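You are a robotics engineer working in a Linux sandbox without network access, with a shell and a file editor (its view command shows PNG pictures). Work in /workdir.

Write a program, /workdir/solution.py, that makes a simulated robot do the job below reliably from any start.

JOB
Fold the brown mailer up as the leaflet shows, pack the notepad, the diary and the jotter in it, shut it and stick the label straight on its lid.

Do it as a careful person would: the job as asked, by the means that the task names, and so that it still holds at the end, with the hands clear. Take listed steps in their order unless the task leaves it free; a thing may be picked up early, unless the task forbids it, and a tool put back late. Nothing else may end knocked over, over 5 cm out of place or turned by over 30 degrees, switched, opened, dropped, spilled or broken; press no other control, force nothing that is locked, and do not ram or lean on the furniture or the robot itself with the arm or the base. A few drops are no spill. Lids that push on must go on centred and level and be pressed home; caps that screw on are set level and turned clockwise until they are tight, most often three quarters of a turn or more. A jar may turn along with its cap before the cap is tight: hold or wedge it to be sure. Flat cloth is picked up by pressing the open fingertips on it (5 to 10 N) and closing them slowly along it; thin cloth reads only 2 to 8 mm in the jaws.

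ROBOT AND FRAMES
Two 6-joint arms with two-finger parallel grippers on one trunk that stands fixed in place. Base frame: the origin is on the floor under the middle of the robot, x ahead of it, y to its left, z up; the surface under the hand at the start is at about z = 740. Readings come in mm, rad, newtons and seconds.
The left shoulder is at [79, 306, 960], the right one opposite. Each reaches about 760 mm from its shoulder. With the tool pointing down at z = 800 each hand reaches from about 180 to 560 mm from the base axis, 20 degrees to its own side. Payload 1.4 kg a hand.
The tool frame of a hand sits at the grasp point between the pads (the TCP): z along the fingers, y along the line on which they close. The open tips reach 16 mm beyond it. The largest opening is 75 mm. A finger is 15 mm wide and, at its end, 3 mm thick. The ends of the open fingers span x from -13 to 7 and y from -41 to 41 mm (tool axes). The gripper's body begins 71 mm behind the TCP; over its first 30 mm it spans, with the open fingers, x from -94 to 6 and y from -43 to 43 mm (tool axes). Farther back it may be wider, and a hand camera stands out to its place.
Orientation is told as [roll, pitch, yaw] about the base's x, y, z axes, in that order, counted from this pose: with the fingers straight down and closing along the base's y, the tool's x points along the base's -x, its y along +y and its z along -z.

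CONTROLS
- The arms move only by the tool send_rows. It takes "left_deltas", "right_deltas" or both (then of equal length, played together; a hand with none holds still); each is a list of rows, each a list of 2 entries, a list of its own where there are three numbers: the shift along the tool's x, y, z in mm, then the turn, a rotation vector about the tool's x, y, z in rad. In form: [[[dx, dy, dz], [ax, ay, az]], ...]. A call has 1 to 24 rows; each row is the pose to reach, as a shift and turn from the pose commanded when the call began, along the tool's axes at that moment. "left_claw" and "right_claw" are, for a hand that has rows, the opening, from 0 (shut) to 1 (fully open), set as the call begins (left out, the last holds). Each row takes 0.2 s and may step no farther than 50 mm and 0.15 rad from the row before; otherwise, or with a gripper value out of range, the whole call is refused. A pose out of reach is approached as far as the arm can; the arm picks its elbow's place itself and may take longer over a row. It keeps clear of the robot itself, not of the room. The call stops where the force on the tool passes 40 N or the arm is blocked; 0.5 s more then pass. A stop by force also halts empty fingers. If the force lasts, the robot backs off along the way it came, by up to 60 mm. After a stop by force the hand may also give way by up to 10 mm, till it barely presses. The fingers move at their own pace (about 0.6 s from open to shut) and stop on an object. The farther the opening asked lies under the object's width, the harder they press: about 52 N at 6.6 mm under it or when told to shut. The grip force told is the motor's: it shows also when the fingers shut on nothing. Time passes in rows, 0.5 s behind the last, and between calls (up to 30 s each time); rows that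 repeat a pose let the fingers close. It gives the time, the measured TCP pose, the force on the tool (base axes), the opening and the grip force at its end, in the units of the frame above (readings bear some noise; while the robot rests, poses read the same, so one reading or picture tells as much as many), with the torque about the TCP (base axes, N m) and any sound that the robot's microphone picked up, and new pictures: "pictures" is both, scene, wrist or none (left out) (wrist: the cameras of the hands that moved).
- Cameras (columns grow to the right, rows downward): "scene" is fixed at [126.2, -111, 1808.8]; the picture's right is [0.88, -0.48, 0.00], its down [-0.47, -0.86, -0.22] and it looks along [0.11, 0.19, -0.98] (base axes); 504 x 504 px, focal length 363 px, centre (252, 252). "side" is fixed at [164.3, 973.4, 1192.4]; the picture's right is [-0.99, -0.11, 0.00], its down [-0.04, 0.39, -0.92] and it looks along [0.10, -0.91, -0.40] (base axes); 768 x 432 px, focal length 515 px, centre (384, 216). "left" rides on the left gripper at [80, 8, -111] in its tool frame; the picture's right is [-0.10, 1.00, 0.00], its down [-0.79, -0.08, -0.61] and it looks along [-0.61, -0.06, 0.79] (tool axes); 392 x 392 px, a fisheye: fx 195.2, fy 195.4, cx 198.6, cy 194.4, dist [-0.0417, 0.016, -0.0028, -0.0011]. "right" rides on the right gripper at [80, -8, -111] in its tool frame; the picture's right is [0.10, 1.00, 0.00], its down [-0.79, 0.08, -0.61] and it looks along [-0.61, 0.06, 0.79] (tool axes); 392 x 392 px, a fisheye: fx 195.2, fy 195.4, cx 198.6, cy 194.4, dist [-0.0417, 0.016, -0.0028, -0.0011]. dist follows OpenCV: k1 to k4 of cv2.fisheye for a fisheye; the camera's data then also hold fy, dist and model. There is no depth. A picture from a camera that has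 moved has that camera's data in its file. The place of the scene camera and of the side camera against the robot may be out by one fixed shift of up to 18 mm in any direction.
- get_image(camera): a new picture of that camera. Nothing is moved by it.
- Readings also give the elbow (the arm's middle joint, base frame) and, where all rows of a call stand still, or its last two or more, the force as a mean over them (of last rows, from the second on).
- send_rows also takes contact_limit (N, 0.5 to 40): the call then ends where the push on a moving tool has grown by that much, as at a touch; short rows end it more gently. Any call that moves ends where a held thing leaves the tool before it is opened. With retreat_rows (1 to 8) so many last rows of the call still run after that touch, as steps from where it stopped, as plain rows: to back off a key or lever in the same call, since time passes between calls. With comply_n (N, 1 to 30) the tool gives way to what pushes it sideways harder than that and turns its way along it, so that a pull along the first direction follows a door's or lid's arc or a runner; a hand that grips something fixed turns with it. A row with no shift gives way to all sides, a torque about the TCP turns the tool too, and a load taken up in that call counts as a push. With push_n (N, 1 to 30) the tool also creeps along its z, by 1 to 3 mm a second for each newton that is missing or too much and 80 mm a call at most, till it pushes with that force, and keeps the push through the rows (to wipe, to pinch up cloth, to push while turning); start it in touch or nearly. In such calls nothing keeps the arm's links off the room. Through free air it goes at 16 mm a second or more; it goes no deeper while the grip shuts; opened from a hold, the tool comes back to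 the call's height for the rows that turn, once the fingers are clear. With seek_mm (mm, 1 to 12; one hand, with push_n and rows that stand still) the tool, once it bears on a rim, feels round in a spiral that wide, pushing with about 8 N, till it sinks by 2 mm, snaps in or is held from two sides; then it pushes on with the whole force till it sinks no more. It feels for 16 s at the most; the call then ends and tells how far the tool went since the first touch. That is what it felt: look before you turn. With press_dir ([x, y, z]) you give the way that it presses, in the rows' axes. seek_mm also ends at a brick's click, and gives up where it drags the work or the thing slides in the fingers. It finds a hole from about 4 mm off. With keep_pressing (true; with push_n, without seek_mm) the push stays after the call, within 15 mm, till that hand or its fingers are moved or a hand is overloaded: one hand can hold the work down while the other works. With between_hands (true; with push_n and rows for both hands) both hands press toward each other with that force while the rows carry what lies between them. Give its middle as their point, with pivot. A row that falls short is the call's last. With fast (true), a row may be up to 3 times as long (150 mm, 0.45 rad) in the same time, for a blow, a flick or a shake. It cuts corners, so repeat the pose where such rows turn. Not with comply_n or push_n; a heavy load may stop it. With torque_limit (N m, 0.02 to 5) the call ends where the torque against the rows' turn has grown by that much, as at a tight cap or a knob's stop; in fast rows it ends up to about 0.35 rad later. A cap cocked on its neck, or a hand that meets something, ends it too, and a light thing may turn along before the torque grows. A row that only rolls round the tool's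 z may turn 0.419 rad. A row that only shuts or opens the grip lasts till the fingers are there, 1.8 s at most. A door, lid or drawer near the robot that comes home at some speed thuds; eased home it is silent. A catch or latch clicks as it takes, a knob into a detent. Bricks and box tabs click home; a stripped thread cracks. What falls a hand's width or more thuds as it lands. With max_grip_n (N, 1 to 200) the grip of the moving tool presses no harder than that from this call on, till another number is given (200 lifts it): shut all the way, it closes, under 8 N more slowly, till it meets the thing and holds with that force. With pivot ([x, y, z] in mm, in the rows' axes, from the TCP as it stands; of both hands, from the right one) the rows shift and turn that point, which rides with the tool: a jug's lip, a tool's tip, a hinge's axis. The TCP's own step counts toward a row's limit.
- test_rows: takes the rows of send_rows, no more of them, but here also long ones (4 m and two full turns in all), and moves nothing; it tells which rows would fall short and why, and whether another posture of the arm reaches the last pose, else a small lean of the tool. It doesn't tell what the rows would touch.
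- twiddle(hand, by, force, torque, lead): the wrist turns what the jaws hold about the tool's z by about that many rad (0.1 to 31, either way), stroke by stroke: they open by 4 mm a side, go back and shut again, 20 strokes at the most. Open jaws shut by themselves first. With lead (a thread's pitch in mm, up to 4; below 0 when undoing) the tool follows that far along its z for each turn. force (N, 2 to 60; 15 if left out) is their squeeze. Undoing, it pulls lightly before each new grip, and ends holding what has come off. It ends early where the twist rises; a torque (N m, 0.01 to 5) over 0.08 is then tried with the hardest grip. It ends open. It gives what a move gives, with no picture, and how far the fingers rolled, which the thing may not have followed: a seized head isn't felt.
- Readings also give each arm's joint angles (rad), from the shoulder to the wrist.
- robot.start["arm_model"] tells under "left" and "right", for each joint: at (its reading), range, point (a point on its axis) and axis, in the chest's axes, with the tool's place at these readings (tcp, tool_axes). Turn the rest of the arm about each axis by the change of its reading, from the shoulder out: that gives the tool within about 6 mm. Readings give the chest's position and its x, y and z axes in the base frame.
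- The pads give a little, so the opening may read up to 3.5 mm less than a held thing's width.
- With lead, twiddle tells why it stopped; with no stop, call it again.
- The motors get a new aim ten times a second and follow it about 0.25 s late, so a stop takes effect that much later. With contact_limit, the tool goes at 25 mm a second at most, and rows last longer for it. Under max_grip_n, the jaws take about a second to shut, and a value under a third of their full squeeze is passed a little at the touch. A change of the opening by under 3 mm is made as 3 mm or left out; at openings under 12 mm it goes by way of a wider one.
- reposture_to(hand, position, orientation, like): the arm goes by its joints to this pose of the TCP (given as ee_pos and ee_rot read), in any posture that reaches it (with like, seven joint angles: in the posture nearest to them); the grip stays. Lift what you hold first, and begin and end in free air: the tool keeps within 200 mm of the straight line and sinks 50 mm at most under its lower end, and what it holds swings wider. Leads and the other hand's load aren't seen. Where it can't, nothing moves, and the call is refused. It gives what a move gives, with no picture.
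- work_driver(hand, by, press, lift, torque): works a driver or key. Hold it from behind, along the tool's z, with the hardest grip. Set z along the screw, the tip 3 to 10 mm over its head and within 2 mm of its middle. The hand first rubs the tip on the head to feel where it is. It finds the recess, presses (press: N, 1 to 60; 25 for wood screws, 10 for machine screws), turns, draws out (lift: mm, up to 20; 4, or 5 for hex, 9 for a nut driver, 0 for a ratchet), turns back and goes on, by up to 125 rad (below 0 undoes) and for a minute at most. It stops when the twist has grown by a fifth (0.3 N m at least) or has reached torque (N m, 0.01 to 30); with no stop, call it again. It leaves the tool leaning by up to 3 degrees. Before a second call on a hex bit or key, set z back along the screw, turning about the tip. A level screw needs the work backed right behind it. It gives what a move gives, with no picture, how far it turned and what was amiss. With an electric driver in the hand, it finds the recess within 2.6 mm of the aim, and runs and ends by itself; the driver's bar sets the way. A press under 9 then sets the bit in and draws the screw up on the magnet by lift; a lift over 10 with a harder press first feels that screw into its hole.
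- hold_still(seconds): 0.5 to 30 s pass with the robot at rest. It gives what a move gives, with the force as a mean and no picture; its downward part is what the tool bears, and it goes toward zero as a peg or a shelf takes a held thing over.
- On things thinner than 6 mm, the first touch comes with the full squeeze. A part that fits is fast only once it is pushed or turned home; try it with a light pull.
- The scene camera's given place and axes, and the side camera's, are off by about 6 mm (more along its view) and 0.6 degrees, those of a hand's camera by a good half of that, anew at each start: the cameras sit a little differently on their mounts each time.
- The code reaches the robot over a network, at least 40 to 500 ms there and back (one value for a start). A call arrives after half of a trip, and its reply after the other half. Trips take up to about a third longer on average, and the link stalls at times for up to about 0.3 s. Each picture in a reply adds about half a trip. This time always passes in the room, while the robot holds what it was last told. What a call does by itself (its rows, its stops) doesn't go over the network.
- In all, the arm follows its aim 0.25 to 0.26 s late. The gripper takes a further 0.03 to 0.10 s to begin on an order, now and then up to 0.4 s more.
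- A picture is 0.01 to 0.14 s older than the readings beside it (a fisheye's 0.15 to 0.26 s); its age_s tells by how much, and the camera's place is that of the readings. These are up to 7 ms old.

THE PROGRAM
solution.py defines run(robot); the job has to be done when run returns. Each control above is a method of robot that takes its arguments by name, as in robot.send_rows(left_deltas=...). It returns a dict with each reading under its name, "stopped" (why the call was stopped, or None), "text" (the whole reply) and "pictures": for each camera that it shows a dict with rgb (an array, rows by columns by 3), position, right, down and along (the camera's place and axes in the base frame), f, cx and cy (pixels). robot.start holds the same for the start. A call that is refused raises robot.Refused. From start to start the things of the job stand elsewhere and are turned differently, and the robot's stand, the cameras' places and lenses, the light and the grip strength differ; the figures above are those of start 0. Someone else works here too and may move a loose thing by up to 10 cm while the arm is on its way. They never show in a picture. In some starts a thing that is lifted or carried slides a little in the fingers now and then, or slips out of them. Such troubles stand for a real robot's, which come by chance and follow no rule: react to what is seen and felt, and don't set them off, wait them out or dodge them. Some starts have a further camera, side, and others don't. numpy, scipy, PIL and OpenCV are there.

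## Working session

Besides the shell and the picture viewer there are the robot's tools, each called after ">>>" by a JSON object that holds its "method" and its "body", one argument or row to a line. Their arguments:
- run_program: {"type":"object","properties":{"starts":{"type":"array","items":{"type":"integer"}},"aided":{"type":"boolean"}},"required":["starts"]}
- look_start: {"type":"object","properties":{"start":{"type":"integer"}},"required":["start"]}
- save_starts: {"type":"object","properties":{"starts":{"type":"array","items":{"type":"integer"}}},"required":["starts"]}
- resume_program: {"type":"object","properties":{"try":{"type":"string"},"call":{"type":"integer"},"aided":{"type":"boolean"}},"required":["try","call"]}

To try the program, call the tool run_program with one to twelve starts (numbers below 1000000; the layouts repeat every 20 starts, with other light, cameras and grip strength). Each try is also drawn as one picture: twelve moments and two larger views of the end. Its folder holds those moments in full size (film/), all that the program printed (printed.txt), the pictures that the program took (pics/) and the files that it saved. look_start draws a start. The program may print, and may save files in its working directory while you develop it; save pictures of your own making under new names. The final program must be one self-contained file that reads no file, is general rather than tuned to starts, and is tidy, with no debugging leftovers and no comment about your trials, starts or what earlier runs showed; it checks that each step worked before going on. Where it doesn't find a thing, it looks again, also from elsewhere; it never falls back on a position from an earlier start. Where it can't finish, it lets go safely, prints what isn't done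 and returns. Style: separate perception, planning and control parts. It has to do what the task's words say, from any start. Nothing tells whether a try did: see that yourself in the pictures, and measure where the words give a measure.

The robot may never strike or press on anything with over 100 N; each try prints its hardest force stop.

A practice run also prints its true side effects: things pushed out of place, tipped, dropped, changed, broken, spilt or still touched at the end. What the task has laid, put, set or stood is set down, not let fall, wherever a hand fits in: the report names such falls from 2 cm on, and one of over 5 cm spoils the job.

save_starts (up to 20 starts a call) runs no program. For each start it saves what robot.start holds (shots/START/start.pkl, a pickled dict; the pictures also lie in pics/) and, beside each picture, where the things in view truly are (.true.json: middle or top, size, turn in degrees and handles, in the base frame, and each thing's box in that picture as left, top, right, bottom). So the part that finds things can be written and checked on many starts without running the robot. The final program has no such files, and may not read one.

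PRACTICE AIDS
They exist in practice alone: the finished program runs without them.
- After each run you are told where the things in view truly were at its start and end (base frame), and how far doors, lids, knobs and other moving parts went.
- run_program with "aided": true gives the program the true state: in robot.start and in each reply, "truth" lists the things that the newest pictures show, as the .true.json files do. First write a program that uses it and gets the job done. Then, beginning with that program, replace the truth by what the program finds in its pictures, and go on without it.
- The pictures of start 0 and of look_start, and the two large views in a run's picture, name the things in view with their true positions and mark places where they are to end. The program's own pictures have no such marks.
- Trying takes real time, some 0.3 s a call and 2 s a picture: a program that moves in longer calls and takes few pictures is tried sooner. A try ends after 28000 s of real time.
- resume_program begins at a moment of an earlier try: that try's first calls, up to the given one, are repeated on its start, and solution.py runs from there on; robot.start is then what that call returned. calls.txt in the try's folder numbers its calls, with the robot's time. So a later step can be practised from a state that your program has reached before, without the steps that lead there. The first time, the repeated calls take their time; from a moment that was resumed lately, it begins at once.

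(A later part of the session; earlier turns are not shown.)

```bash
cd /workdir && cat src/g_worker.py && cat harness.py && cat full.py && cat src/l_run.py
```

```text
# =============================================================================
# The steps of the job
# =============================================================================

OUTER_PAD = fingertip(FULL_OPENING)


class Worker:
    """Moves that all steps share.

    Places are in the mailer's frame, told for the left hand and mirrored for the right.  A turn is the hand's
    yaw, then how far its fingers swing forward and inward.
    """

    DRAG_PLAY = 8.0     # mm that the fingertips move against each other before the mailer turns with them

    def __init__(self, rig, scene):
        self.rig, self.scene = rig, scene

    @property
    def box(self):
        return self.scene.box

    @property
    def folds(self):
        return self.scene.folds

    def aim(self, hand, place, turn=(0, 0, 0), force=NO_FORCE, point=TIP, frame=None):
        s, frame = SIDE[hand], frame or self.box
        mirror = vec(1, s, 1)
        return Aim(frame(mirror * place), frame.R @ hand_axes(s * turn[0], turn[1], -s * turn[2]),
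                   self.box.R @ (mirror * force), mirror * point)

    def by(self, hand, aim, shift):
        return aim.shifted(self.box.R @ (vec(1, SIDE[hand], 1) * shift))

    def here(self, hand):
        arm = self.rig[hand]
        return self.box.inv()(arm.tip(arm.aim.point)) * (1, SIDE[hand], 1)

    def pinches(self, hand, layers=1):
        """Whether the fingers are shut on so many layers of card."""
        return CARD * (layers - 0.7) < self.rig[hand].width < CARD * (layers + 1)

    def touch(self, aims):
        """Set fingertips down gently where they are aimed."""
        self.rig.move({hand: aim.shifted((0, 0, 9)) for hand, aim in aims.items()}, speed=100)
        self.rig.move({hand: aim.shifted((0, 0, -3)) for hand, aim in aims.items()}, speed=15, rest=1)

    def press(self, hands, newtons):
        arms = [self.rig[hand] for hand in hands]
        self.rig.move({a.hand: Aim(a.tip(a.aim.point), a.aim.R, (0, 0, -newtons), a.aim.point) for a in arms})

    def hold(self, hand, place, turn, newtons):
        self.touch({hand: self.aim(hand, place, turn)})
        self.press([hand], newtons)

    def lift_off(self, hands, rise):
        aims = {hand: self.rig[hand].aim.relaxed() for hand in hands}
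        self.rig.move({hand: [aim, aim.shifted((0, 0, rise))] for hand, aim in aims.items()})

    def let_go(self, hand, opening=30, back=60):
        """Stop pressing, open the fingers and draw them back along themselves."""
        arm = self.rig[hand]
        self.rig.move({hand: arm.aim.relaxed()}, rest=1)
        self.rig.grip(hand, opening)
        self.rig.move({hand: arm.aim.shifted(-back * arm.aim.R[:, 2])})

    def braced(self, hand, aims, share=0.8, pull=0.0):
        """The working hand's aims, and those of the other hand, which holds the mailer against them."""
        holder = self.rig[OTHER[hand]].aim
        pushes = [-share * aim.force - pull * self.box.R[:, 0] for aim in aims]
        return {hand: aims, OTHER[hand]: [holder.shifted(0, (*push[:2], holder.force[2])) for push in pushes]}

    def slide(self, paths):
        """Take what the fingertips press on through these places, then make up for the arms' give."""
        rig, aims = self.rig, {}
        for hand, places in paths.items():
            aim = rig[hand].aim
            aims[hand] = [Aim(b, aim.R, aim.force + 2 * (b - a) / (np.linalg.norm(b - a) + 0.5))
                          for a, b in zip([aim.place, *places], places)]
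        rig.move(aims, speed=60, rest=1)
        for _ in range(2):
            short = {hand: (places[-1] - rig[hand].tip()) * (1, 1, 0) for hand, places in paths.items()}
            if max(map(np.linalg.norm, short.values())) > 3:
                rig.move({hand: rig[hand].aim.shifted(d) for hand, d in short.items()}, speed=40, rest=1)
        rig.move({hand: Aim(rig[hand].tip(), rig[hand].aim.R) for hand in paths})

    def drag(self, route, spot):
        """Slide the mailer through these poses, one fingertip of each hand pressing on this spot, and look again."""
        aims = {}
        for hand in HANDS:
            places = [pose(vec(1, SIDE[hand], 1) * spot) for pose in (self.box, *route)]
            R = plan_press(self.rig[hand].model, hand, places)
            if R is None:
                raise Failed("the mailer is out of reach")
            aims[hand] = Aim(places[0], R)
        self.rig.move({hand: self.rig[hand].route(aim.shifted((0, 0, 70))) for hand, aim in aims.items()},
                      claws=dict.fromkeys(HANDS, 0))
        self.touch(aims)
        self.press(HANDS, 6)
        held = {hand: self.box.inv()(self.rig[hand].aim.place) for hand in HANDS}
        most = np.degrees(self.DRAG_PLAY / spot[1])
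        beyond = route[-1] @ Pose(R=rz(np.clip(route[-1].yaw - self.box.yaw, -most, most)))
        self.slide({hand: [pose(held[hand]) for pose in sweep(self.box, *route[:-1], beyond)[1:]] for hand in HANDS})
        self.scene.box = route[-1]
        self.lift_off(HANDS, 70)
        self.scene.locate()

    def hold_side_wall(self, hand):
        rig, turn = self.rig, (0, 25, 0)
        if rig[hand].aim.force.any():
            self.press([hand], 1)
            rig.grip(hand, rig[hand].width + 16)
        else:
            self.travel(hand, self.aim(hand, (-40, 105, 130), turn), claws={hand: 40})
            rig.move({hand: self.aim(hand, (-12, 105, 75), turn)})
        rig.move({hand: self.aim(hand, (-5, 105, 30), turn)}, speed=100, rest=1)
        rig.grip(hand, 0, 4, max_grip_n=200)
        if not self.pinches(hand, 3):
            raise Failed(f"the {hand} wall is not caught")

    def carry(self, hand, goal):
        """Slide the box to the goal by the wall that this hand pinches, and leave it there."""
        arm = self.rig[hand]
        held = self.box.inv() @ Pose(arm.tip(), arm.aim.R)
        aims = [Aim(pose.p + (0, 0, 3), pose.R) for pose in (self.box.toward(goal, s) @ held for s in (0, 0.5, 1))]
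        self.rig.move({hand: aims + [aims[-1].shifted((0, 0, -3), (0, 0, -3))]}, speed=80, rest=1)
        self.scene.box = goal
        self.let_go(hand, 30, 80)
        self.step_aside(hand)

    def keep_box_in_place(self):
        """Slide the open box back to where it is packed, if it has been moved from there."""
        goal = Stations(self.scene).packing
        if not self.stands_at(goal, 30, 12):
            hand = LEFT if self.box.p[1] > goal.p[1] + 40 else RIGHT
            self.step_aside(OTHER[hand])
            self.hold_side_wall(hand)
            self.carry(hand, goal)
            self.scene.locate()

    def stands_at(self, goal, distance=10.0, angle=4.0):
        shift, turn = self.box.gap(goal)
        return shift < distance and turn < np.radians(angle)

    def look_at(self, hand, point):
        """Pictures of a point from close above it."""
        arm = self.rig[hand]
        shoulder = arm.model.points[0]
        x, y = (point - shoulder)[:2]
        reach, heading = np.hypot(x, y), rz(np.degrees(np.arctan2(y, x)))
        place = (*(shoulder + np.clip(reach, 240, 530) * heading[:, 0])[:2], point[2] + 125)
        self.travel(hand, Aim(place, heading @ hand_axes(0, np.interp(reach, (340, 530), (0, 38)), 0)))
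        return self.scene.look(hand, "scene")

    def travel(self, hand, aim, **options):
        self.rig.move({hand: self.rig[hand].route(aim)}, rest=1, **options)

    def step_aside(self, hand):
        """Park a hand at its own side; if the other arm is in its way, it first moves out without turning."""
        aside = Aim((320, 330 * SIDE[hand], TABLE_Z + 200), hand_axes())
        try:
            self.travel(hand, aside)
        except Blocked:
            self.rig.move({hand: self.rig[hand].aim.shifted((0, 130 * SIDE[hand], 0))})
            self.travel(hand, aside)

    def back_off(self, hand):
        """Free a hand from whatever it touches and lift it clear, by whichever way is open."""
        rig, arm = self.rig, self.rig[hand]
        with suppress(Blocked):
            rig.move({hand: Aim(arm.tip(), arm.pose.R)})
        with suppress(Blocked):
            if 1 < arm.width < 45:
                rig.grip(hand, arm.width + 25)
        ways = [-arm.aim.R[:, 2], vec(0, 0, 1), vec(0, SIDE[hand], 1), vec(1, 0, 1), vec(0, SIDE[hand], 0)]
        for stride in range(4):
            if stride and arm.tip()[2] > TABLE_Z + 130:
                break
            for way in ways[bool(stride):]:
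                with suppress(Blocked):
                    rig.move({hand: arm.aim.shifted(38 * unit(way))})
                    break

    def repeat(self, what, hand, act, done, expected=(), tries=3):
        """Do something with a hand and look at the mailer, until it has worked."""
        other = self.rig[OTHER[hand]]
        for _ in range(tries):
            holding = other.aim
            try:
                act()
            except Blocked:
                if holding.force.any():
                    self.rig.move({other.hand: Aim(other.tip(holding.point), holding.R, holding.force, holding.point)})
                self.back_off(hand)
                if not holding.force.any():
                    self.back_off(other.hand)
                self.scene.locate(dict(expected), {})
            else:
                self.scene.locate(dict(expected))
            if done():
                return
        raise Failed(what)

    def fold(self, crease, least, hand, act, expected, tries=3):
        """Repeat a move until a crease is seen to be folded by at least so much."""
        if self.folds[crease] < least:
            self.repeat(f"the {crease} crease does not stay folded", hand, act, lambda: self.folds[crease] >= least,
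                        expected, tries)

    def start_over(self, creases):
        """Clear both hands and see where the mailer is and how these creases stand."""
        for hand in sorted(HANDS, key=lambda h: np.linalg.norm(self.rig[h].aim.force)):
            self.back_off(hand)
        if self.box:
            loose = {crease: self.folds[crease] for crease in creases if crease not in self.scene.locked}
            self.scene.locate(*[on_the(hand, side) for hand in HANDS if f"{hand} outer" in loose
                                for side in (SPRUNG_SIDE, STANDING_SIDE)], loose)


class Surveyor(Worker):
    """Finds the things, and calibrates the arms and the cameras on the flat blank."""

    LOOKOUTS = ((320, 330), (450, 300), (330, 450), (420, 170))
    FAR_SPOTS = ((620, 400), (480, 600), (640, 200))
    VIEWS = (((0, 150, 130), (0, 0, 0)), ((-20, 130, 110), (-70, 0, 35)), ((70, 130, 110), (-25, 25, 20)),
             ((10, 130, 100), (30, 0, 40)), ((-30, 170, 110), (-50, -10, 5)), ((30, 100, 100), (0, 10, 15)))
    CLOSE_VIEWS = (((20, 100, 40), (-45, 15, 25)), ((0, 90, 35), (0, 0, 10)))

    def survey(self):
        scene = self.scene
        pictures = self.calibrate() or self.calibrate()
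        if not pictures:
            raise Failed("the flat mailer is not found lying still")
        far = (self.look_at(hand, vec(x, y * SIDE[hand], TABLE_Z + 60)) for hand in HANDS for x, y in self.FAR_SPOTS)
        for count, more in enumerate(chain(self.look_round(), far)):
            pictures += more
            scene.books = {book: find_book(pictures, book) for book in BOOKS}
            scene.label = find_label(pictures)
            if count and scene.label and all(scene.books.values()):
                outlines = [laid(self.box, panel[3]) for panel in PANELS.values()]
                scene.table = FreeTable(pictures, outlines + [footprint(p, BOOK + 8) for p in scene.books.values()])
                return
        raise Failed("not found: " + ", ".join(n for n, p in {**scene.books, "label": scene.label}.items() if not p))

    def look_round(self):
        for x, y in self.LOOKOUTS:
            self.rig.move({hand: self.rig[hand].route(Aim((x, y * SIDE[hand], TABLE_Z + 200), hand_axes()))
                           for hand in HANDS}, rest=1, claws=dict.fromkeys(HANDS, 0))
            yield self.scene.look("scene", *HANDS)

    def calibrate(self):
        """Gives the hand cameras' pictures, or None if the blank is not seen or has been moved meanwhile."""
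        rig, scene, first = self.rig, self.scene, []
        for more in self.look_round():
            first += more
            scene.box = find_blank(first)
            if scene.box:
                break
        else:
            return None
        scene.calibration = calibration = Calibration({hand: rig[hand].model for hand in HANDS}, scene.box)
        calibration.add(first[-3:-2])
        x, y = np.clip(scene.box.p[0], 330, 370), scene.box.p[1]
        pictures = []
        for views, frame in ((self.VIEWS, on_table(x, 0.6 * y, 0)), (self.CLOSE_VIEWS, on_table(x, y, 0))):
            for view in views:
                rig.move({hand: self.aim(hand, *view, frame=frame) for hand in HANDS}, rest=1)
                pictures += scene.look(*HANDS)
                calibration.add(pictures[-2:])
        calibration.add(first[-2:])
        self.lift_off(HANDS, 110)
        for picture in pictures:
            picture.pose = calibration.camera(picture)
        scene.box = calibration.mailer
        now, _, share = track(next(self.look_round()), [0.5, 1.5, 1.5], scene.box, scene.folds, (), 24)
        return pictures if share > 0.3 and self.stands_at(now, 5, 2) else None
import sys,pickle,glob,cv2,os,time,inspect,traceback,numpy as np
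import lib
from lib import *
L,R=HANDS
class Job:
    def __init__(s,robot): s.rig=Rig(robot); s.scene=Scene(s.rig); s.offset=Pose(); s.tf={}; s.tb=None
    def __call__(s,W): return W(s.rig,s.scene)
class Rec:
    """dev wrapper: counts calls, logs, keeps pictures with truth"""
    def __init__(s,robot,n=0):
        s.rb=robot; s.start=robot.start; s.Refused=robot.Refused; s.n=n; s.T=[]; s.job=None; s.tag=''
    def _do(s,name,kw):
        if s.job is not None and name not in('get_image','test_rows'): dump(s.job,f'ck/{s.n}.pkl')
        r=getattr(s.rb,name)(**kw); s.n+=1; s.last=r
        for c,p in (r.get('pictures') or {}).items():
            cv2.imwrite(f'pics/p{s.n:03d}{s.tag}_{c}.png',p['rgb'][...,::-1])
            pickle.dump(dict(pic=p,truth=r.get('truth'),box=s.job.scene.box,folds=dict(s.job.scene.folds),where=stack()),open(f'pics/p{s.n:03d}_{c}.pkl','wb'))
        if r.get('pictures'): s.T+=r.get('truth') or []
        if name=='send_rows':
            ex=[l for l in r['text'].split('\n') if l and not l.startswith(('time_s','left_','right_','chest','stops so far')) and 'allow a turn' not in l]
            if ex: print(f'   [{s.n}] {"/".join(stack()[:2])}:',' | '.join(ex)[:170])
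        return r
    def __getattr__(s,name): return lambda **kw:s._do(name,kw)
SKIP={'persist','move','grip','<lambda>','repeat','fold','attempt','_send','_do','picture','look','<listcomp>','send','stack','run','go','locate','_locate','flow','<genexpr>','<module>','w','snap','see'}
def stack(): return [f.function for f in inspect.stack(0) if f.function not in SKIP and f.filename.endswith(('lib.py','solution.py'))]
def dump(job,f):
    os.makedirs('ck',exist_ok=True); rec=job.rig.robot; job.rig.robot=None; pickle.dump((rec.n,job),open(f,'wb')); job.rig.robot=rec
J=[]
def setup(robot,resume=None):
    sys.stdout=open('log.txt','w',buffering=1); np.set_printoptions(precision=0,suppress=True,linewidth=200); os.makedirs('pics',exist_ok=True)
    if resume:
        f=f'ck/{resume[1]}' if isinstance(resume[1],int) else f'ck_{resume[1]}'
        n,job=pickle.load(open(glob.glob(f'/workdir/runs/{resume[0]}*/{f}.pkl')[0],'rb')); rec=Rec(robot,n); job.rig.robot=rec
        for a in job.rig.arms.values(): a.__dict__.setdefault('adrift',False)
        [job.scene.__dict__.setdefault(*x) for x in (('packed',0),('labelled',False))]
        print('resumed at',n,'off',round(np.linalg.norm(np.array(robot.start['left_ee_pos'])-job.rig['left'].reading.p),1))
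    else:
        rec=Rec(robot); job=Job(rec)
    rec.job=job; J[:]=[job]
    return job
def guard(f):
    def run(robot):
        try: f(robot)
        except Exception as e:
            tb=traceback.extract_tb(e.__traceback__); print('EXC',type(e).__name__,str(e)[:160],[(t.name,t.lineno) for t in tb if t.name not in SKIP][-4:])
            if J:
                try: show(J[0],'at exc'); see(J[0],'exc',('side','scene','left','right'))
                except Exception as e2: print(e2)
        print('END')
    return run
def flow(job,first=0,last=99):
    for i,(name,W,step,creases) in enumerate(STEPS):
        if first<=i<=last:
            print(f'== {i} {step.__name__} @{job.rig.robot.n}'); dump(job,f'ck_{i}.pkl'); persist(job(W),step,creases)
            if i==0: align(job); S=Stations(job.scene); print('  stations',S.raising.p[:2],S.folding.p[:2],S.rolling.p[:2],S.packing.p[:2])
    dump(job,f'ck_{min(last+1,len(STEPS))}.pkl'); print(f'== done @{job.rig.robot.n} cpu {time.process_time():.0f}')
def show(job,tag='',hands=HANDS):
    o=[]; box=job.scene.box or Pose()
    for h in hands:
        a=job.rig[h]; B=box.inv(); t=B(a.tip(a.aim.point))
        o.append(f"{h[0]} {t} e{t-B(a.aim.place)} F{box.R.T@a.force} w{a.width:.0f}")
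    print(f' [{job.rig.robot.n}] {tag}',' | '.join(o).replace('.','').replace('  ',' ').replace('[ ','['))
SH={'front wall':'front','back wall':'back','lid':'lid'}
for h in HANDS:
    for a,b in (('front ear','front ear'),('back ear','back ear'),('outer wall','outer'),('wall top','top'),('inner wall','inner'),('lid wing','wing')): SH[f'{h} {a}']=f'{h} {b}'
def tfolds(truth): return {SH.get(t['name'][13:],'tuck' if 'now' in t else None):t['now'] for t in truth or [] if 'now' in t}
def ab(n): return n if ' ' not in n else n[0].upper()+''.join(w[0] for w in n.split()[1:])
def brief(f): return ' '.join(f"{ab(n)}={a:.0f}" for n,a in sorted(f.items()))
CEN={'back':(88,0),'front':(-87.7,0),'lid':(174.2,0),'tuck':(257,0),'floor':(0,0)}
for h,s in SIDE.items():
    for n,c in (('back ear',(86.7,131)),('front ear',(-86.7,131)),('inner',(0,201.5)),('wing',(175.6,118.5)),('outer',(0,137.4)),('top',(0,169.8))): CEN[f'{h} {n}']=(c[0],s*c[1])
def tstate(T,box,folds):
    seen=tfolds(T); miss=[n for n in CREASES if n not in seen]; obs={}
    for t in T:
        if 'now' in t: obs[SH.get(t['name'][13:],'tuck')]=t
        if t['name']=='brown mailer': obs['floor']=t
    def st(x): return Pose(box.p+x[:3],rot(x[3:6]*.01)@box.R),dict(seen,**{n:folds.get(n,0)+a for n,a in zip(miss,x[6:])})
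    def res(x):
        B,f=st(x); P=panel_poses(f); r=[x[6:]*.01,x[:6]*1e-4]
        for n,t in obs.items():
            r.append((B@P[n])((*CEN[n],1.5))-t['centre']-vec(0,0,.5))
            if n!='floor': r.append(50*((B@P[n]).R@vec(*PANELS[n][2],0)-t['axis']))
        return np.concatenate(r)
    return st(least_squares(res,np.zeros(6+len(miss))).x)
def truth(job,T):
    """true box (model frame, as locate gives it), tilt, roll, folds seen"""
    B,f=tstate(T,job.offset.inv()@job.scene.box,job.tf); B=job.offset@B; v=B.R[:,1]; yaw=np.degrees(np.arctan2(-v[0],v[1]))
    u=rz(-yaw)@B.R[:,0]; tilt=np.degrees(np.arctan2(-u[2],u[0]))
    return on_table(*(B((59,0,1.5))[:2]-rz(yaw)[:2,0]*(59+1.5*np.sin(np.radians(tilt)))),yaw),tilt,np.degrees(np.arcsin(v[2])),f,tfolds(T)
def report(job,T,tag):
    if not tfolds(T): return print('  ',tag,'no truth')
    B,tilt,roll,f,seen=truth(job,T); sc=job.scene; e=B.inv()@sc.box
    ch={n:a for n,a in seen.items() if abs(a-job.tf.get(n,0))>2.5}; job.tf={**job.tf,**seen}
    err={n:sc.folds[n] for n,a in seen.items() if abs(sc.folds[n]-a)>6}
    if abs(sc.folds['tilt']-tilt)>3: err['tilt']=sc.folds['tilt']
    print(f'  [{job.rig.robot.n}] {tag} ({B.p[0]:.0f},{B.p[1]:.0f},{B.yaw:.0f})'+(f' tilt{tilt:.0f}' if abs(tilt)>2 else '')+(f' roll{roll:.0f}' if abs(roll)>2 else ''),brief(ch),
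          (f'ERR({e.p[0]:.0f},{e.p[1]:.0f},{e.yaw:.0f})' if np.linalg.norm(e.p)>2.5 or abs(e.yaw)>1.2 else ''),('THINKS '+brief(err)) if err and tag.startswith('loc') else '',f'm{sc.match:.2f}' if getattr(sc,'match',1)<.33 else '')
def see(job,tag,cams=('side','scene')):
    rec=job.rig.robot; rec.tag='_'+tag; rec.T=[]
    for c in cams:
        if c in job.rig.gains: rec.get_image(camera=c)
    rec.tag=''; report(job,rec.T,tag); return {t['name']:t for t in rec.T}
_loc=Scene.locate; SHARES=[]; _tr=lib.track
def _track(*a):
    r=_tr(*a); SHARES.append(r[2]); return r
lib.track=_track
def _locate(sc,*a,**k):
    rec=sc.rig.robot; rec.T=[]; SHARES.clear(); _loc(sc,*a,**k); sc.match=max(SHARES)
    if not rec.T: print(f'  [{rec.n}] loc {(stack()+[""])[0]} ({sc.box.p[0]:.0f},{sc.box.p[1]:.0f},{sc.box.yaw:.0f})',brief({n:sc.folds[n] for g in a for n in g}),f'm{sc.match:.2f}')
    if rec.T: report(rec.job,rec.T,'loc '+(stack()+[''])[0])
Scene.locate=_locate
def align(job):
    rec=job.rig.robot; T=rec.T[-60:]
    if not T: return
    B,_=tstate(T,job.scene.box,{}); job.offset=job.scene.box@on_table(*B.p[:2],B.yaw).inv(); N={t['name']:t for t in rec.T}
    print('  offset',(job.offset(B.p)-B.p)[:2],round(job.offset.yaw,1),'errs',[thing(job,N,n,p) for n,p in {**job.scene.books,'label':job.scene.label}.items()])
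def thing(job,N,n,p):
    if n not in N: return '?'
    t=N[n]; d=p.p-job.offset(t['centre']); return f"{d[0]:.0f},{d[1]:.0f},{wrap(p.yaw-t['yaw']-job.offset.yaw-90*(n=='label'),180):.0f}"
_sight=Packer.sight
def sight(w,book,*a):
    rec=w.rig.robot; rec.T=[]; before=w.scene.books[book]; r=_sight(w,book,*a); p=w.scene.books[book]
    print(f'  [{rec.n}] {stack()[0]} {book} {p.p[:2]} {p.yaw:.0f} moved {np.linalg.norm(p.p-before.p):.0f} err',thing(rec.job,{t['name']:t for t in rec.T},book,p)); return r
Packer.sight=sight
_pk=Packer.lies_packed
def packed(w,book,layer):
    rec=w.rig.robot; rec.T=[]; r=_pk(w,book,layer); N={t['name']:t for t in rec.T}; t=N.get(book)
    print(f'  [{rec.n}] packed {book}',r,t and (w.box.inv()(rec.job.offset(t['centre'])),round(wrap(t['yaw']-w.box.yaw-90,180)),t['tilt'])); return r
Packer.lies_packed=packed
def label(job,tag,cams=('scene','side','left')):
    t=see(job,tag,cams).get('label'); B=job.scene.box
    print('     label',t and (B.inv()(job.offset(t['centre'])),round(t['yaw']+90-B.yaw,1),t.get('tilt')))
_fr=lib.fit_label
def fr(P,pose,**k):
    r=_fr(P,pose,**k); e=pose.inv()@r[0]; print(f'  [{J[0].rig.robot.n}] rect {stack()[0]} ({e.p[0]:.1f},{e.p[1]:.1f},{e.yaw:.1f}) drop {r[1]:.2f}',*[('true',pose.inv()(J[0].offset(t['centre']))) for t in (J[0].rig.robot.T[-40:])[::-1] if t['name']=='label'][:1]) if J else 0; return r
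lib.fit_label=fr
_pl=Labeller.prepare
def pl(w):
    h=_pl(w); s=w.box; print('   hold',h.tilt,h.swing,h.flip,'station',s.p[:2],round(s.yaw),'label',w.scene.label.p[:2],round(w.scene.label.yaw)) if J else 0; return h
Labeller.prepare=pl
_lw=Labeller.left_way
def lw(w,ways):
    ways=list(ways); r=_lw(w,ways); print('   left way',[x is r for x in ways].index(True)) if J else 0; return r
Labeller.left_way=lw
WATCH={}   # function name -> cameras to look with after each move
_mv=Rig._send
def send(rig,plan,claws,options,*a):
    st=stack()
    try: _mv(rig,plan,claws,options,*a)
    finally:
        hit=[n for n in st if n in WATCH]
        if hit:
            show(rig.robot.job,st[0])
            if WATCH[hit[0]]: see(rig.robot.job,st[0],WATCH[hit[0]])
Rig._send=send

def _binit(e,*a):
    Exception.__init__(e,*a)
    if J: print('   BLOCKED',str(a[0])[:70],'/'.join([n for n in stack() if n not in('_binit','commands','route')][:2]))
Blocked.__init__=_binit
def allf(job,tag,cams=('scene','side','right','left')):
    see(job,tag,cams); print('     ALL',' '.join(f"{ab(n)}={a:.1f}" for n,a in sorted(tfolds(job.rig.robot.T).items())))
import sys; sys.path.insert(0,'/workdir'); from harness import *
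@guard
def run(robot):
    job=setup(robot)
    flow(job)
    for h in HANDS: job(Worker).back_off(h)
    label(job,'end')


# =============================================================================
# The job
# =============================================================================

# What is to be done, by whom and how, and the creases that may have moved if it goes wrong.
STEPS = (("find the things", Surveyor, Surveyor.survey, ()),
         ("slide the books out of the way", Packer, Packer.make_room, ()),
         ("lay the blank straight", BoxFolder, BoxFolder.place_blank, ()),
         ("raise the back wall", BoxFolder, BoxFolder.raise_back_wall, ("back", "left wing")),
         ("raise the front wall", BoxFolder, BoxFolder.raise_front_wall, ("tilt", "front", "back")),
         ("fold the ears in", BoxFolder, BoxFolder.fold_ears, ("front", "back")),
         ("fold the right wall", BoxFolder, BoxFolder.fold_right_wall, ("back", "lid", *on_the(RIGHT, SPRUNG_SIDE))),
         ("fold the left wall", BoxFolder, BoxFolder.fold_left_wall, ("back", "lid", *on_the(LEFT, SPRUNG_SIDE))),
         ("pack the books", Packer, Packer.pack, ()),
         ("fold the lid's flaps", LidCloser, LidCloser.fold_flaps, ("lid", "tuck", "left wing", "right wing")),
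         ("shut the lid", LidCloser, LidCloser.shut, ("lid", "tuck", "left wing", "right wing")),
         ("stick the label on", Labeller, Labeller.stick, ()))


def persist(worker, step, creases, tries=3):
    """Do a step; where it goes wrong, clear the hands, look again and take it up from how things then are."""
    for _ in range(tries - 1):
        try:
            return step(worker)
        except Failed as trouble:
            print(f"Trying again: {trouble}.")
            worker.start_over(creases)
    return step(worker)


def run(robot):
    rig = Rig(robot)
    scene = Scene(rig)
    for index, (_, worker, step, creases) in enumerate(STEPS):
        try:
            persist(worker(rig, scene), step, creases)
        except (Failed, robot.Refused) as trouble:
            print(f"Stopped: {trouble}.")
            print("Not done:", "; ".join(left[0] for left in STEPS[index:]) + ".")
            break
    else:
        print("The mailer is folded, packed, shut and labelled.")
    for hand in HANDS:
        with suppress(robot.Refused):
            Worker(rig, scene).back_off(hand)
```

```bash
cd /workdir && cat src/f_control.py && ls runs/168* -d && ls runs/168_start217 && grep -n "" runs/168_start217/calls.txt | sed -n '225,310p' | cut -c1-200
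```

```text
# =============================================================================
# Control
# =============================================================================

class Failed(Exception):
    """A step did not work."""


class Blocked(Failed):
    """A move was stopped or fell short."""


class Arm:
    """One arm's state: what was read last, what is aimed at and what was commanded for it."""

    LEEWAY = 0.35       # rad by which the hand may be turned otherwise than aimed, at the edge of its reach
    LEAD = 108.0        # mm by which the command may lie beyond the hand; with more, the arm counts as blocked

    def __init__(self, start, hand):
        self.hand = hand
        self.model = ArmModel(start, hand)
        self.q = self.model.at.copy()
        self.read(start)
        self.restart(self.reading)

    def read(self, reply):
        h = self.hand
        R = Rotation.from_euler("xyz", reply[f"{h}_ee_rot"]).as_matrix() @ TOOL_DOWN
        self.reading = Pose(reply[f"{h}_ee_pos"], R)
        self.q = self.model.solve(self.reading, np.array(reply[f"{h}_joint angles"])[JOINTS])
        self.width = reply[f"{h}_width"]
        self.force = np.array(reply[f"{h}_ft_force"], float)

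    def restart(self, command=None):
        """Take the arm's present place as its aim; after a stop, its command is known only roughly."""
        self.command, self.adrift = command or self.reading, command is None
        self.aim_q, self.slack = self.q.copy(), np.zeros(6)
        self.aim = Aim(self.tip(), self.pose.R)

    def has_let_up(self):
        """Whether it does not exert the force that it aims at; a stop of one arm may halt the other too."""
        return -self.force @ self.aim.force <= 0.4 * self.aim.force @ self.aim.force

    def advance(self, rows, short):
        """Note that these rows have been run, the last one but for so many mm if it fell short."""
        before = rows[-2][3] if len(rows) > 1 else self.command
        self.aim, self.aim_q, self.slack, self.command = rows[-1]
        if short is not None:
            self.command = self.command.toward(before, min(1.0, short / (self.command.gap(before)[0] + 1e-6)))
            self.adrift = True

    @property
    def pose(self):
        return self.model.true(self.q)

    def tip(self, point=TIP):
        return self.pose(point)

    def route(self, aim):
        """Aims on the straight line to this one, the hand turning the way that its joints allow."""
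        goal, start = self.model.reach(aim, self.LEEWAY), self.aim.pose(aim.point)
        if goal is None:
            raise Blocked(f"the {self.hand} hand cannot reach {aim.place.round()}")
        return [Aim(start + share * (aim.place - start), self.model.true(self.aim_q + share * (goal - self.aim_q)).R,
                    point=aim.point) for share in (0.25, 0.5, 0.75)] + [aim]

    def commands(self, aims):
        """For each aim: the joints it needs, the lead against their friction, and the pose to command."""
        q, slack, out = self.aim_q, self.slack, []
        for aim in aims:
            new = self.model.follow(aim, q, self.LEEWAY)
            if new is None:
                raise Blocked(f"the {self.hand} hand cannot reach {aim.place.round()}")
            slack = np.clip(slack + (new - q) / np.radians(0.2), -1, 1)
            q = new
            give = self.model.give(q, aim)
            lead = self.model.told(q).gap(self.model.told(q + give))[0]
            joints = q + FRICTION * slack + give * min(1.0, self.LEAD * (0.85 if self.adrift else 1) / (lead + 1e-6))
            out.append((aim, q, slack, self.model.told(np.clip(joints, self.model.low, self.model.high))))
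        return out

    def deltas(self, rows):
        """Rows as the robot takes them: from the pose commanded now."""
        steps = [self.command.inv() @ row[3] for row in rows]
        return [[step.p.tolist(), rotvec(step.R).tolist()] for step in steps]


class Rig:
    """Both arms, moved by true poses and forces."""

    ROW_TIME, ROW_SHIFT, ROW_TURN, ROWS = 0.2, 48.0, 0.145, 24
    NEAR_MISS = 4.5     # mm by which a row may fall short

    def __init__(self, robot):
        self.robot = robot
        self.arms = {hand: Arm(robot.start, hand) for hand in HANDS}
        self.gains = {name: white_balance(data["rgb"]) for name, data in robot.start["pictures"].items()}
        self.clicks = 0

    def __getitem__(self, hand):
        return self.arms[hand]

    def picture(self, camera):
        return Picture(camera, self.robot.get_image(camera=camera)["pictures"][camera], self.gains[camera])

    def move(self, paths, speed=200.0, claws=None, rest=0, loose=False, **options):
        """Run the hands together through their lists of aims.

        Claws are openings in mm; loose tells that the work may come loose in the fingers without harm.
        """
        paths = {h: p if isinstance(p, list) else [p] for h, p in paths.items()}
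        for h, path in paths.items():
            idle = not (self[h].aim.force.any() or path[0].force.any())
            if self[h].adrift and idle and self[h].tip()[2] > TABLE_Z + 80:
                self.settle(h)
        rows = self._rows(paths, speed)
        plan = {h: self[h].commands(aims + aims[-1:] * rest) for h, aims in rows.items()}
        self._send(plan, claws or {}, options, loose)

    def grip(self, hand, opening, rows=3, **options):
        arm = self[hand]
        self._send({hand: [(arm.aim, arm.aim_q, arm.slack, arm.command)] * rows}, {hand: opening}, options)

    def can_follow(self, hand, aims):
        """Whether the robot finds the way through these aims in reach and clear of its own body."""
        arm = self[hand]
        try:
            rows = arm.commands(self._rows({hand: arm.route(aims[0]) + aims[1:]}, 200.0)[hand])
        except Blocked:
            return False
        rows = [rows[i] for i in np.unique(np.linspace(0, len(rows) - 1, self.ROWS).round().astype(int))]
        return "every row is in reach" in self.robot.test_rows(**{f"{hand}_deltas": arm.deltas(rows)})["text"]

    def settle(self, hand):
        """In free air: command a hand to where it is, so that its command is known exactly again."""
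        arm = self[hand]
        there = arm.reading
        turn = Rotation.from_matrix(there.R @ TOOL_DOWN).as_euler("xyz")
        with suppress(self.robot.Refused):
            reply = self.robot.reposture_to(hand=hand, position=there.p.tolist(), orientation=turn.tolist(),
                                            like=np.insert(arm.q, 2, 0.0).tolist())
            arm.read(reply)
            arm.restart(None if reply["stopped"] else there)

    def _rows(self, paths, speed):
        rows = {h: [] for h in paths}
        now = {h: self[h].aim for h in paths}
        for leg in range(max(map(len, paths.values()))):
            goals = {h: path[min(leg, len(path) - 1)] for h, path in paths.items()}
            count = 1
            for h, goal in goals.items():
                shift, turn = Pose(now[h].pose(goal.point), now[h].R).gap(Pose(goal.place, goal.R))
                count = max(count, shift / min(speed * self.ROW_TIME, 40.0), turn / 0.12,
                            np.linalg.norm(goal.force - now[h].force) / 3.0)
            count = int(np.ceil(count))
            for h, goal in goals.items():
                rows[h] += [now[h].toward(goal, (i + 1) / count) for i in range(count)]
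            now = goals
        return rows

    def _split_long_rows(self, plan):
        last = {h: self[h].command for h in plan}
        out = {h: [] for h in plan}
        for row in zip(*plan.values()):
            row = dict(zip(plan, row))
            gaps = np.array([last[h].gap(row[h][3]) for h in plan])
            count = max(1, int(np.ceil((gaps / (self.ROW_SHIFT, self.ROW_TURN)).max())))
            for h in plan:
                out[h] += [row[h][:3] + (last[h].toward(row[h][3], (i + 1) / count),) for i in range(count)]
                last[h] = row[h][3]
        return out

    def _holds(self, plan):
        """The aims of the hands that only hold the work down while these rows are run."""
        def stays(h):
            return len(plan) > 1 and all(np.allclose(aim.place, self[h].aim.place) for aim, *_ in plan[h])

        return {h: arm.aim for h, arm in self.arms.items() if arm.aim.force.any() and (h not in plan or stays(h))}

    def _send(self, plan, claws, options, loose=False, resumes=4):
        """Send the rows; go on with the rest of them after a near miss or a harmless stop."""
        holds = self._holds(plan)
        harmless = [f"({h} hand)" for h in holds] + ["left the tool"] * loose
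        plan = self._split_long_rows(plan)
        for first in range(0, len(next(iter(plan.values()))), self.ROWS):
            call = dict(options)
            for h, rows in plan.items():
                call[f"{h}_deltas"] = self[h].deltas(rows[first:first + self.ROWS])
                if h in claws:
                    call[f"{h}_claw"] = float(np.clip(claws[h] / FULL_OPENING, 0, 1))
            reply = self.robot.send_rows(**call)
            self.clicks += reply["text"].count("click")
            for arm in self.arms.values():
                arm.read(reply)
            if reply["stopped"]:
                halted = [h for h, arm in self.arms.items() if h in plan or arm.has_let_up()]
                for h in halted:
                    self[h].restart()
                for h in holds.keys() & halted:
                    self.move({h: holds[h]}, loose=True)
                row = re.search(r"row (\d+)", reply["stopped"])
                if not (row and resumes and any(words in reply["stopped"] for words in harmless)):
                    raise Blocked(reply["stopped"])
                rest = {h: self[h].commands([aim for aim, *_ in rows[first + int(row[1]) - 1:]]) for h, rows in plan.items()}
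                return self._send(rest, claws, options, loose, resumes - 1)
            short = re.search(r"(left|right) hand out of reach.*?row (\d+).*?short by ([\d.]+) mm", reply["text"])
            count = first + (int(short[2]) if short else self.ROWS)
            for h, rows in plan.items():
                self[h].advance(rows[first:count], float(short[3]) if short and h == short[1] else None)
            if short:
                if float(short[3]) > self.NEAR_MISS or not resumes:
                    raise Blocked(f"the {short[1]} hand falls short")
                return self._send({h: rows[count:] for h, rows in plan.items()}, claws, options, loose, resumes - 1)
runs/168_start201
runs/168_start202
runs/168_start203
runs/168_start204
runs/168_start205
runs/168_start206
runs/168_start208
runs/168_start209
runs/168_start214
runs/168_start216
runs/168_start217
runs/168_start218
calls.txt
film
film.png
pics
printed.txt
solution.py
225:225 411.9 s get_image
226:226 412.3 s get_image
227:227 417.7 s send_rows
228:228 423.0 s send_rows
229:229 426.0 s send_rows
230:230 430.1 s send_rows
231:231 431.7 s send_rows
232:232 432.0 s get_image
233:233 432.3 s get_image
234:234 432.7 s get_image
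235:235 434.8 s send_rows
236:236 438.5 s send_rows
237:237 441.3 s send_rows
238:238 441.6 s get_image
239:239 441.9 s get_image
240:240 442.3 s get_image
241:241 445.9 s send_rows
242:242 449.8 s send_rows
243:243 452.8 s send_rows
244:244 453.1 s get_image
245:245 453.5 s get_image
246:246 453.9 s get_image
247:247 457.9 s send_rows
248:248 459.7 s send_rows
249:249 462.6 s send_rows
250:250 464.7 s send_rows
251:251 465.0 s get_image
252:252 465.3 s get_image
253:253 465.7 s get_image
254:254 468.6 s send_rows
255:255 472.9 s send_rows
256:256 473.2 s get_image
257:257 473.5 s get_image
258:258 473.9 s get_image
259:259 476.0 s send_rows
260:260 479.6 s send_rows
261:261 482.5 s send_rows
262:262 482.7 s get_image
263:263 483.1 s get_image
264:264 483.4 s get_image
265:265 486.9 s send_rows
266:266 490.8 s send_rows
267:267 493.8 s send_rows
268:268 494.1 s get_image
269:269 494.5 s get_image
270:270 494.9 s get_image
271:271 496.7 s send_rows
272:272 499.8 s send_rows
273:273 501.2 s send_rows
274:274 503.0 s send_rows
275:275 505.4 s send_rows
276:276 507.8 s send_rows
277:277 510.8 s send_rows
278:278 511.1 s get_image
279:279 511.5 s get_image
280:280 511.8 s get_image
281:281 514.5 s send_rows
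282:282 516.0 s send_rows
283:283 517.8 s send_rows
284:284 519.7 s send_rows
285:285 521.9 s send_rows
286:286 523.9 s send_rows
287:287 525.2 s send_rows
288:288 527.7 s send_rows
289:289 528.0 s get_image
290:290 528.3 s get_image
291:291 528.7 s get_image
292:292 531.6 s send_rows
293:293 533.3 s send_rows
294:294 536.8 s send_rows
295:295 539.0 s send_rows
296:296 541.5 s send_rows
297:297 541.8 s get_image
298:298 542.2 s get_image
299:299 542.7 s get_image
300:300 544.3 s send_rows
301:301 547.1 s send_rows
302:302 549.2 s send_rows
303:303 549.5 s get_image
304:304 549.8 s get_image
305:305 550.2 s get_image
306:306 551.4 s send_rows
307:307 553.1 s send_rows
308:308 554.5 s send_rows
309:309 557.9 s send_rows
310:310 559.9 s send_rows
```

```bash
cd /workdir && grep -rn -A22 "def press_top" src_bak_*/h_folder.py src_ctx9 2>/dev/null | cut -c1-200 | head -70
```

```text
src_bak_148/h_folder.py:410:    def press_top(self, hand, upright, clicks):
src_bak_148/h_folder.py-411-        """Push the rolled wall's tabs into their slots from above."""
src_bak_148/h_folder.py-412-        rig, turn = self.rig, (-60, 15, 0)
src_bak_148/h_folder.py-413-        rig.move({hand: rig[hand].aim.relaxed()}, rest=1)
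src_bak_148/h_folder.py-414-        rig.move({hand: self.aim(hand, (-8, 103, 22), upright)}, claws={hand: 30}, rest=2)
src_bak_148/h_folder.py-415-        rig.move({hand: self.aim(hand, (-22, 103, 78), upright)})
src_bak_148/h_folder.py-416-        rig.move({hand: self.aim(hand, (-8, 104, 75), turn)}, claws={hand: 0}, rest=1)
src_bak_148/h_folder.py-417-        self.touch({hand: self.aim(hand, (-8, 104, 61), turn)})
src_bak_148/h_folder.py-418-        for newtons in (12, 17, 22):
src_bak_148/h_folder.py-419-            if rig.clicks < clicks:
src_bak_148/h_folder.py-420-                self.press([hand], newtons)
src_bak_148/h_folder.py-421-                rig.grip(hand, 0, 2)
src_bak_148/h_folder.py-422-        self.lift_off([hand], 20)
src_bak_148/h_folder.py-423-
src_bak_148/h_folder.py-424-    def under_flap(self, hand, goal):
src_bak_148/h_folder.py-425-        """The other hand tilts the box by its finished wall, so that a finger gets under the flat flap."""
src_bak_148/h_folder.py-426-        rig, holder, low, turn = self.rig, OTHER[hand], (0, 10, 45), (0, 25, 0)
src_bak_148/h_folder.py-427-        grip = self.here(holder)
src_bak_148/h_folder.py-428-
src_bak_148/h_folder.py-429-        def held(roll, force=NO_FORCE):
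src_bak_148/h_folder.py-430-            frame = self.box @ about(vec(0, -110 * SIDE[hand], 0), rx(SIDE[hand] * roll))
src_bak_148/h_folder.py-431-            return self.aim(holder, grip, turn, force, frame=frame)
src_bak_148/h_folder.py-432-
```

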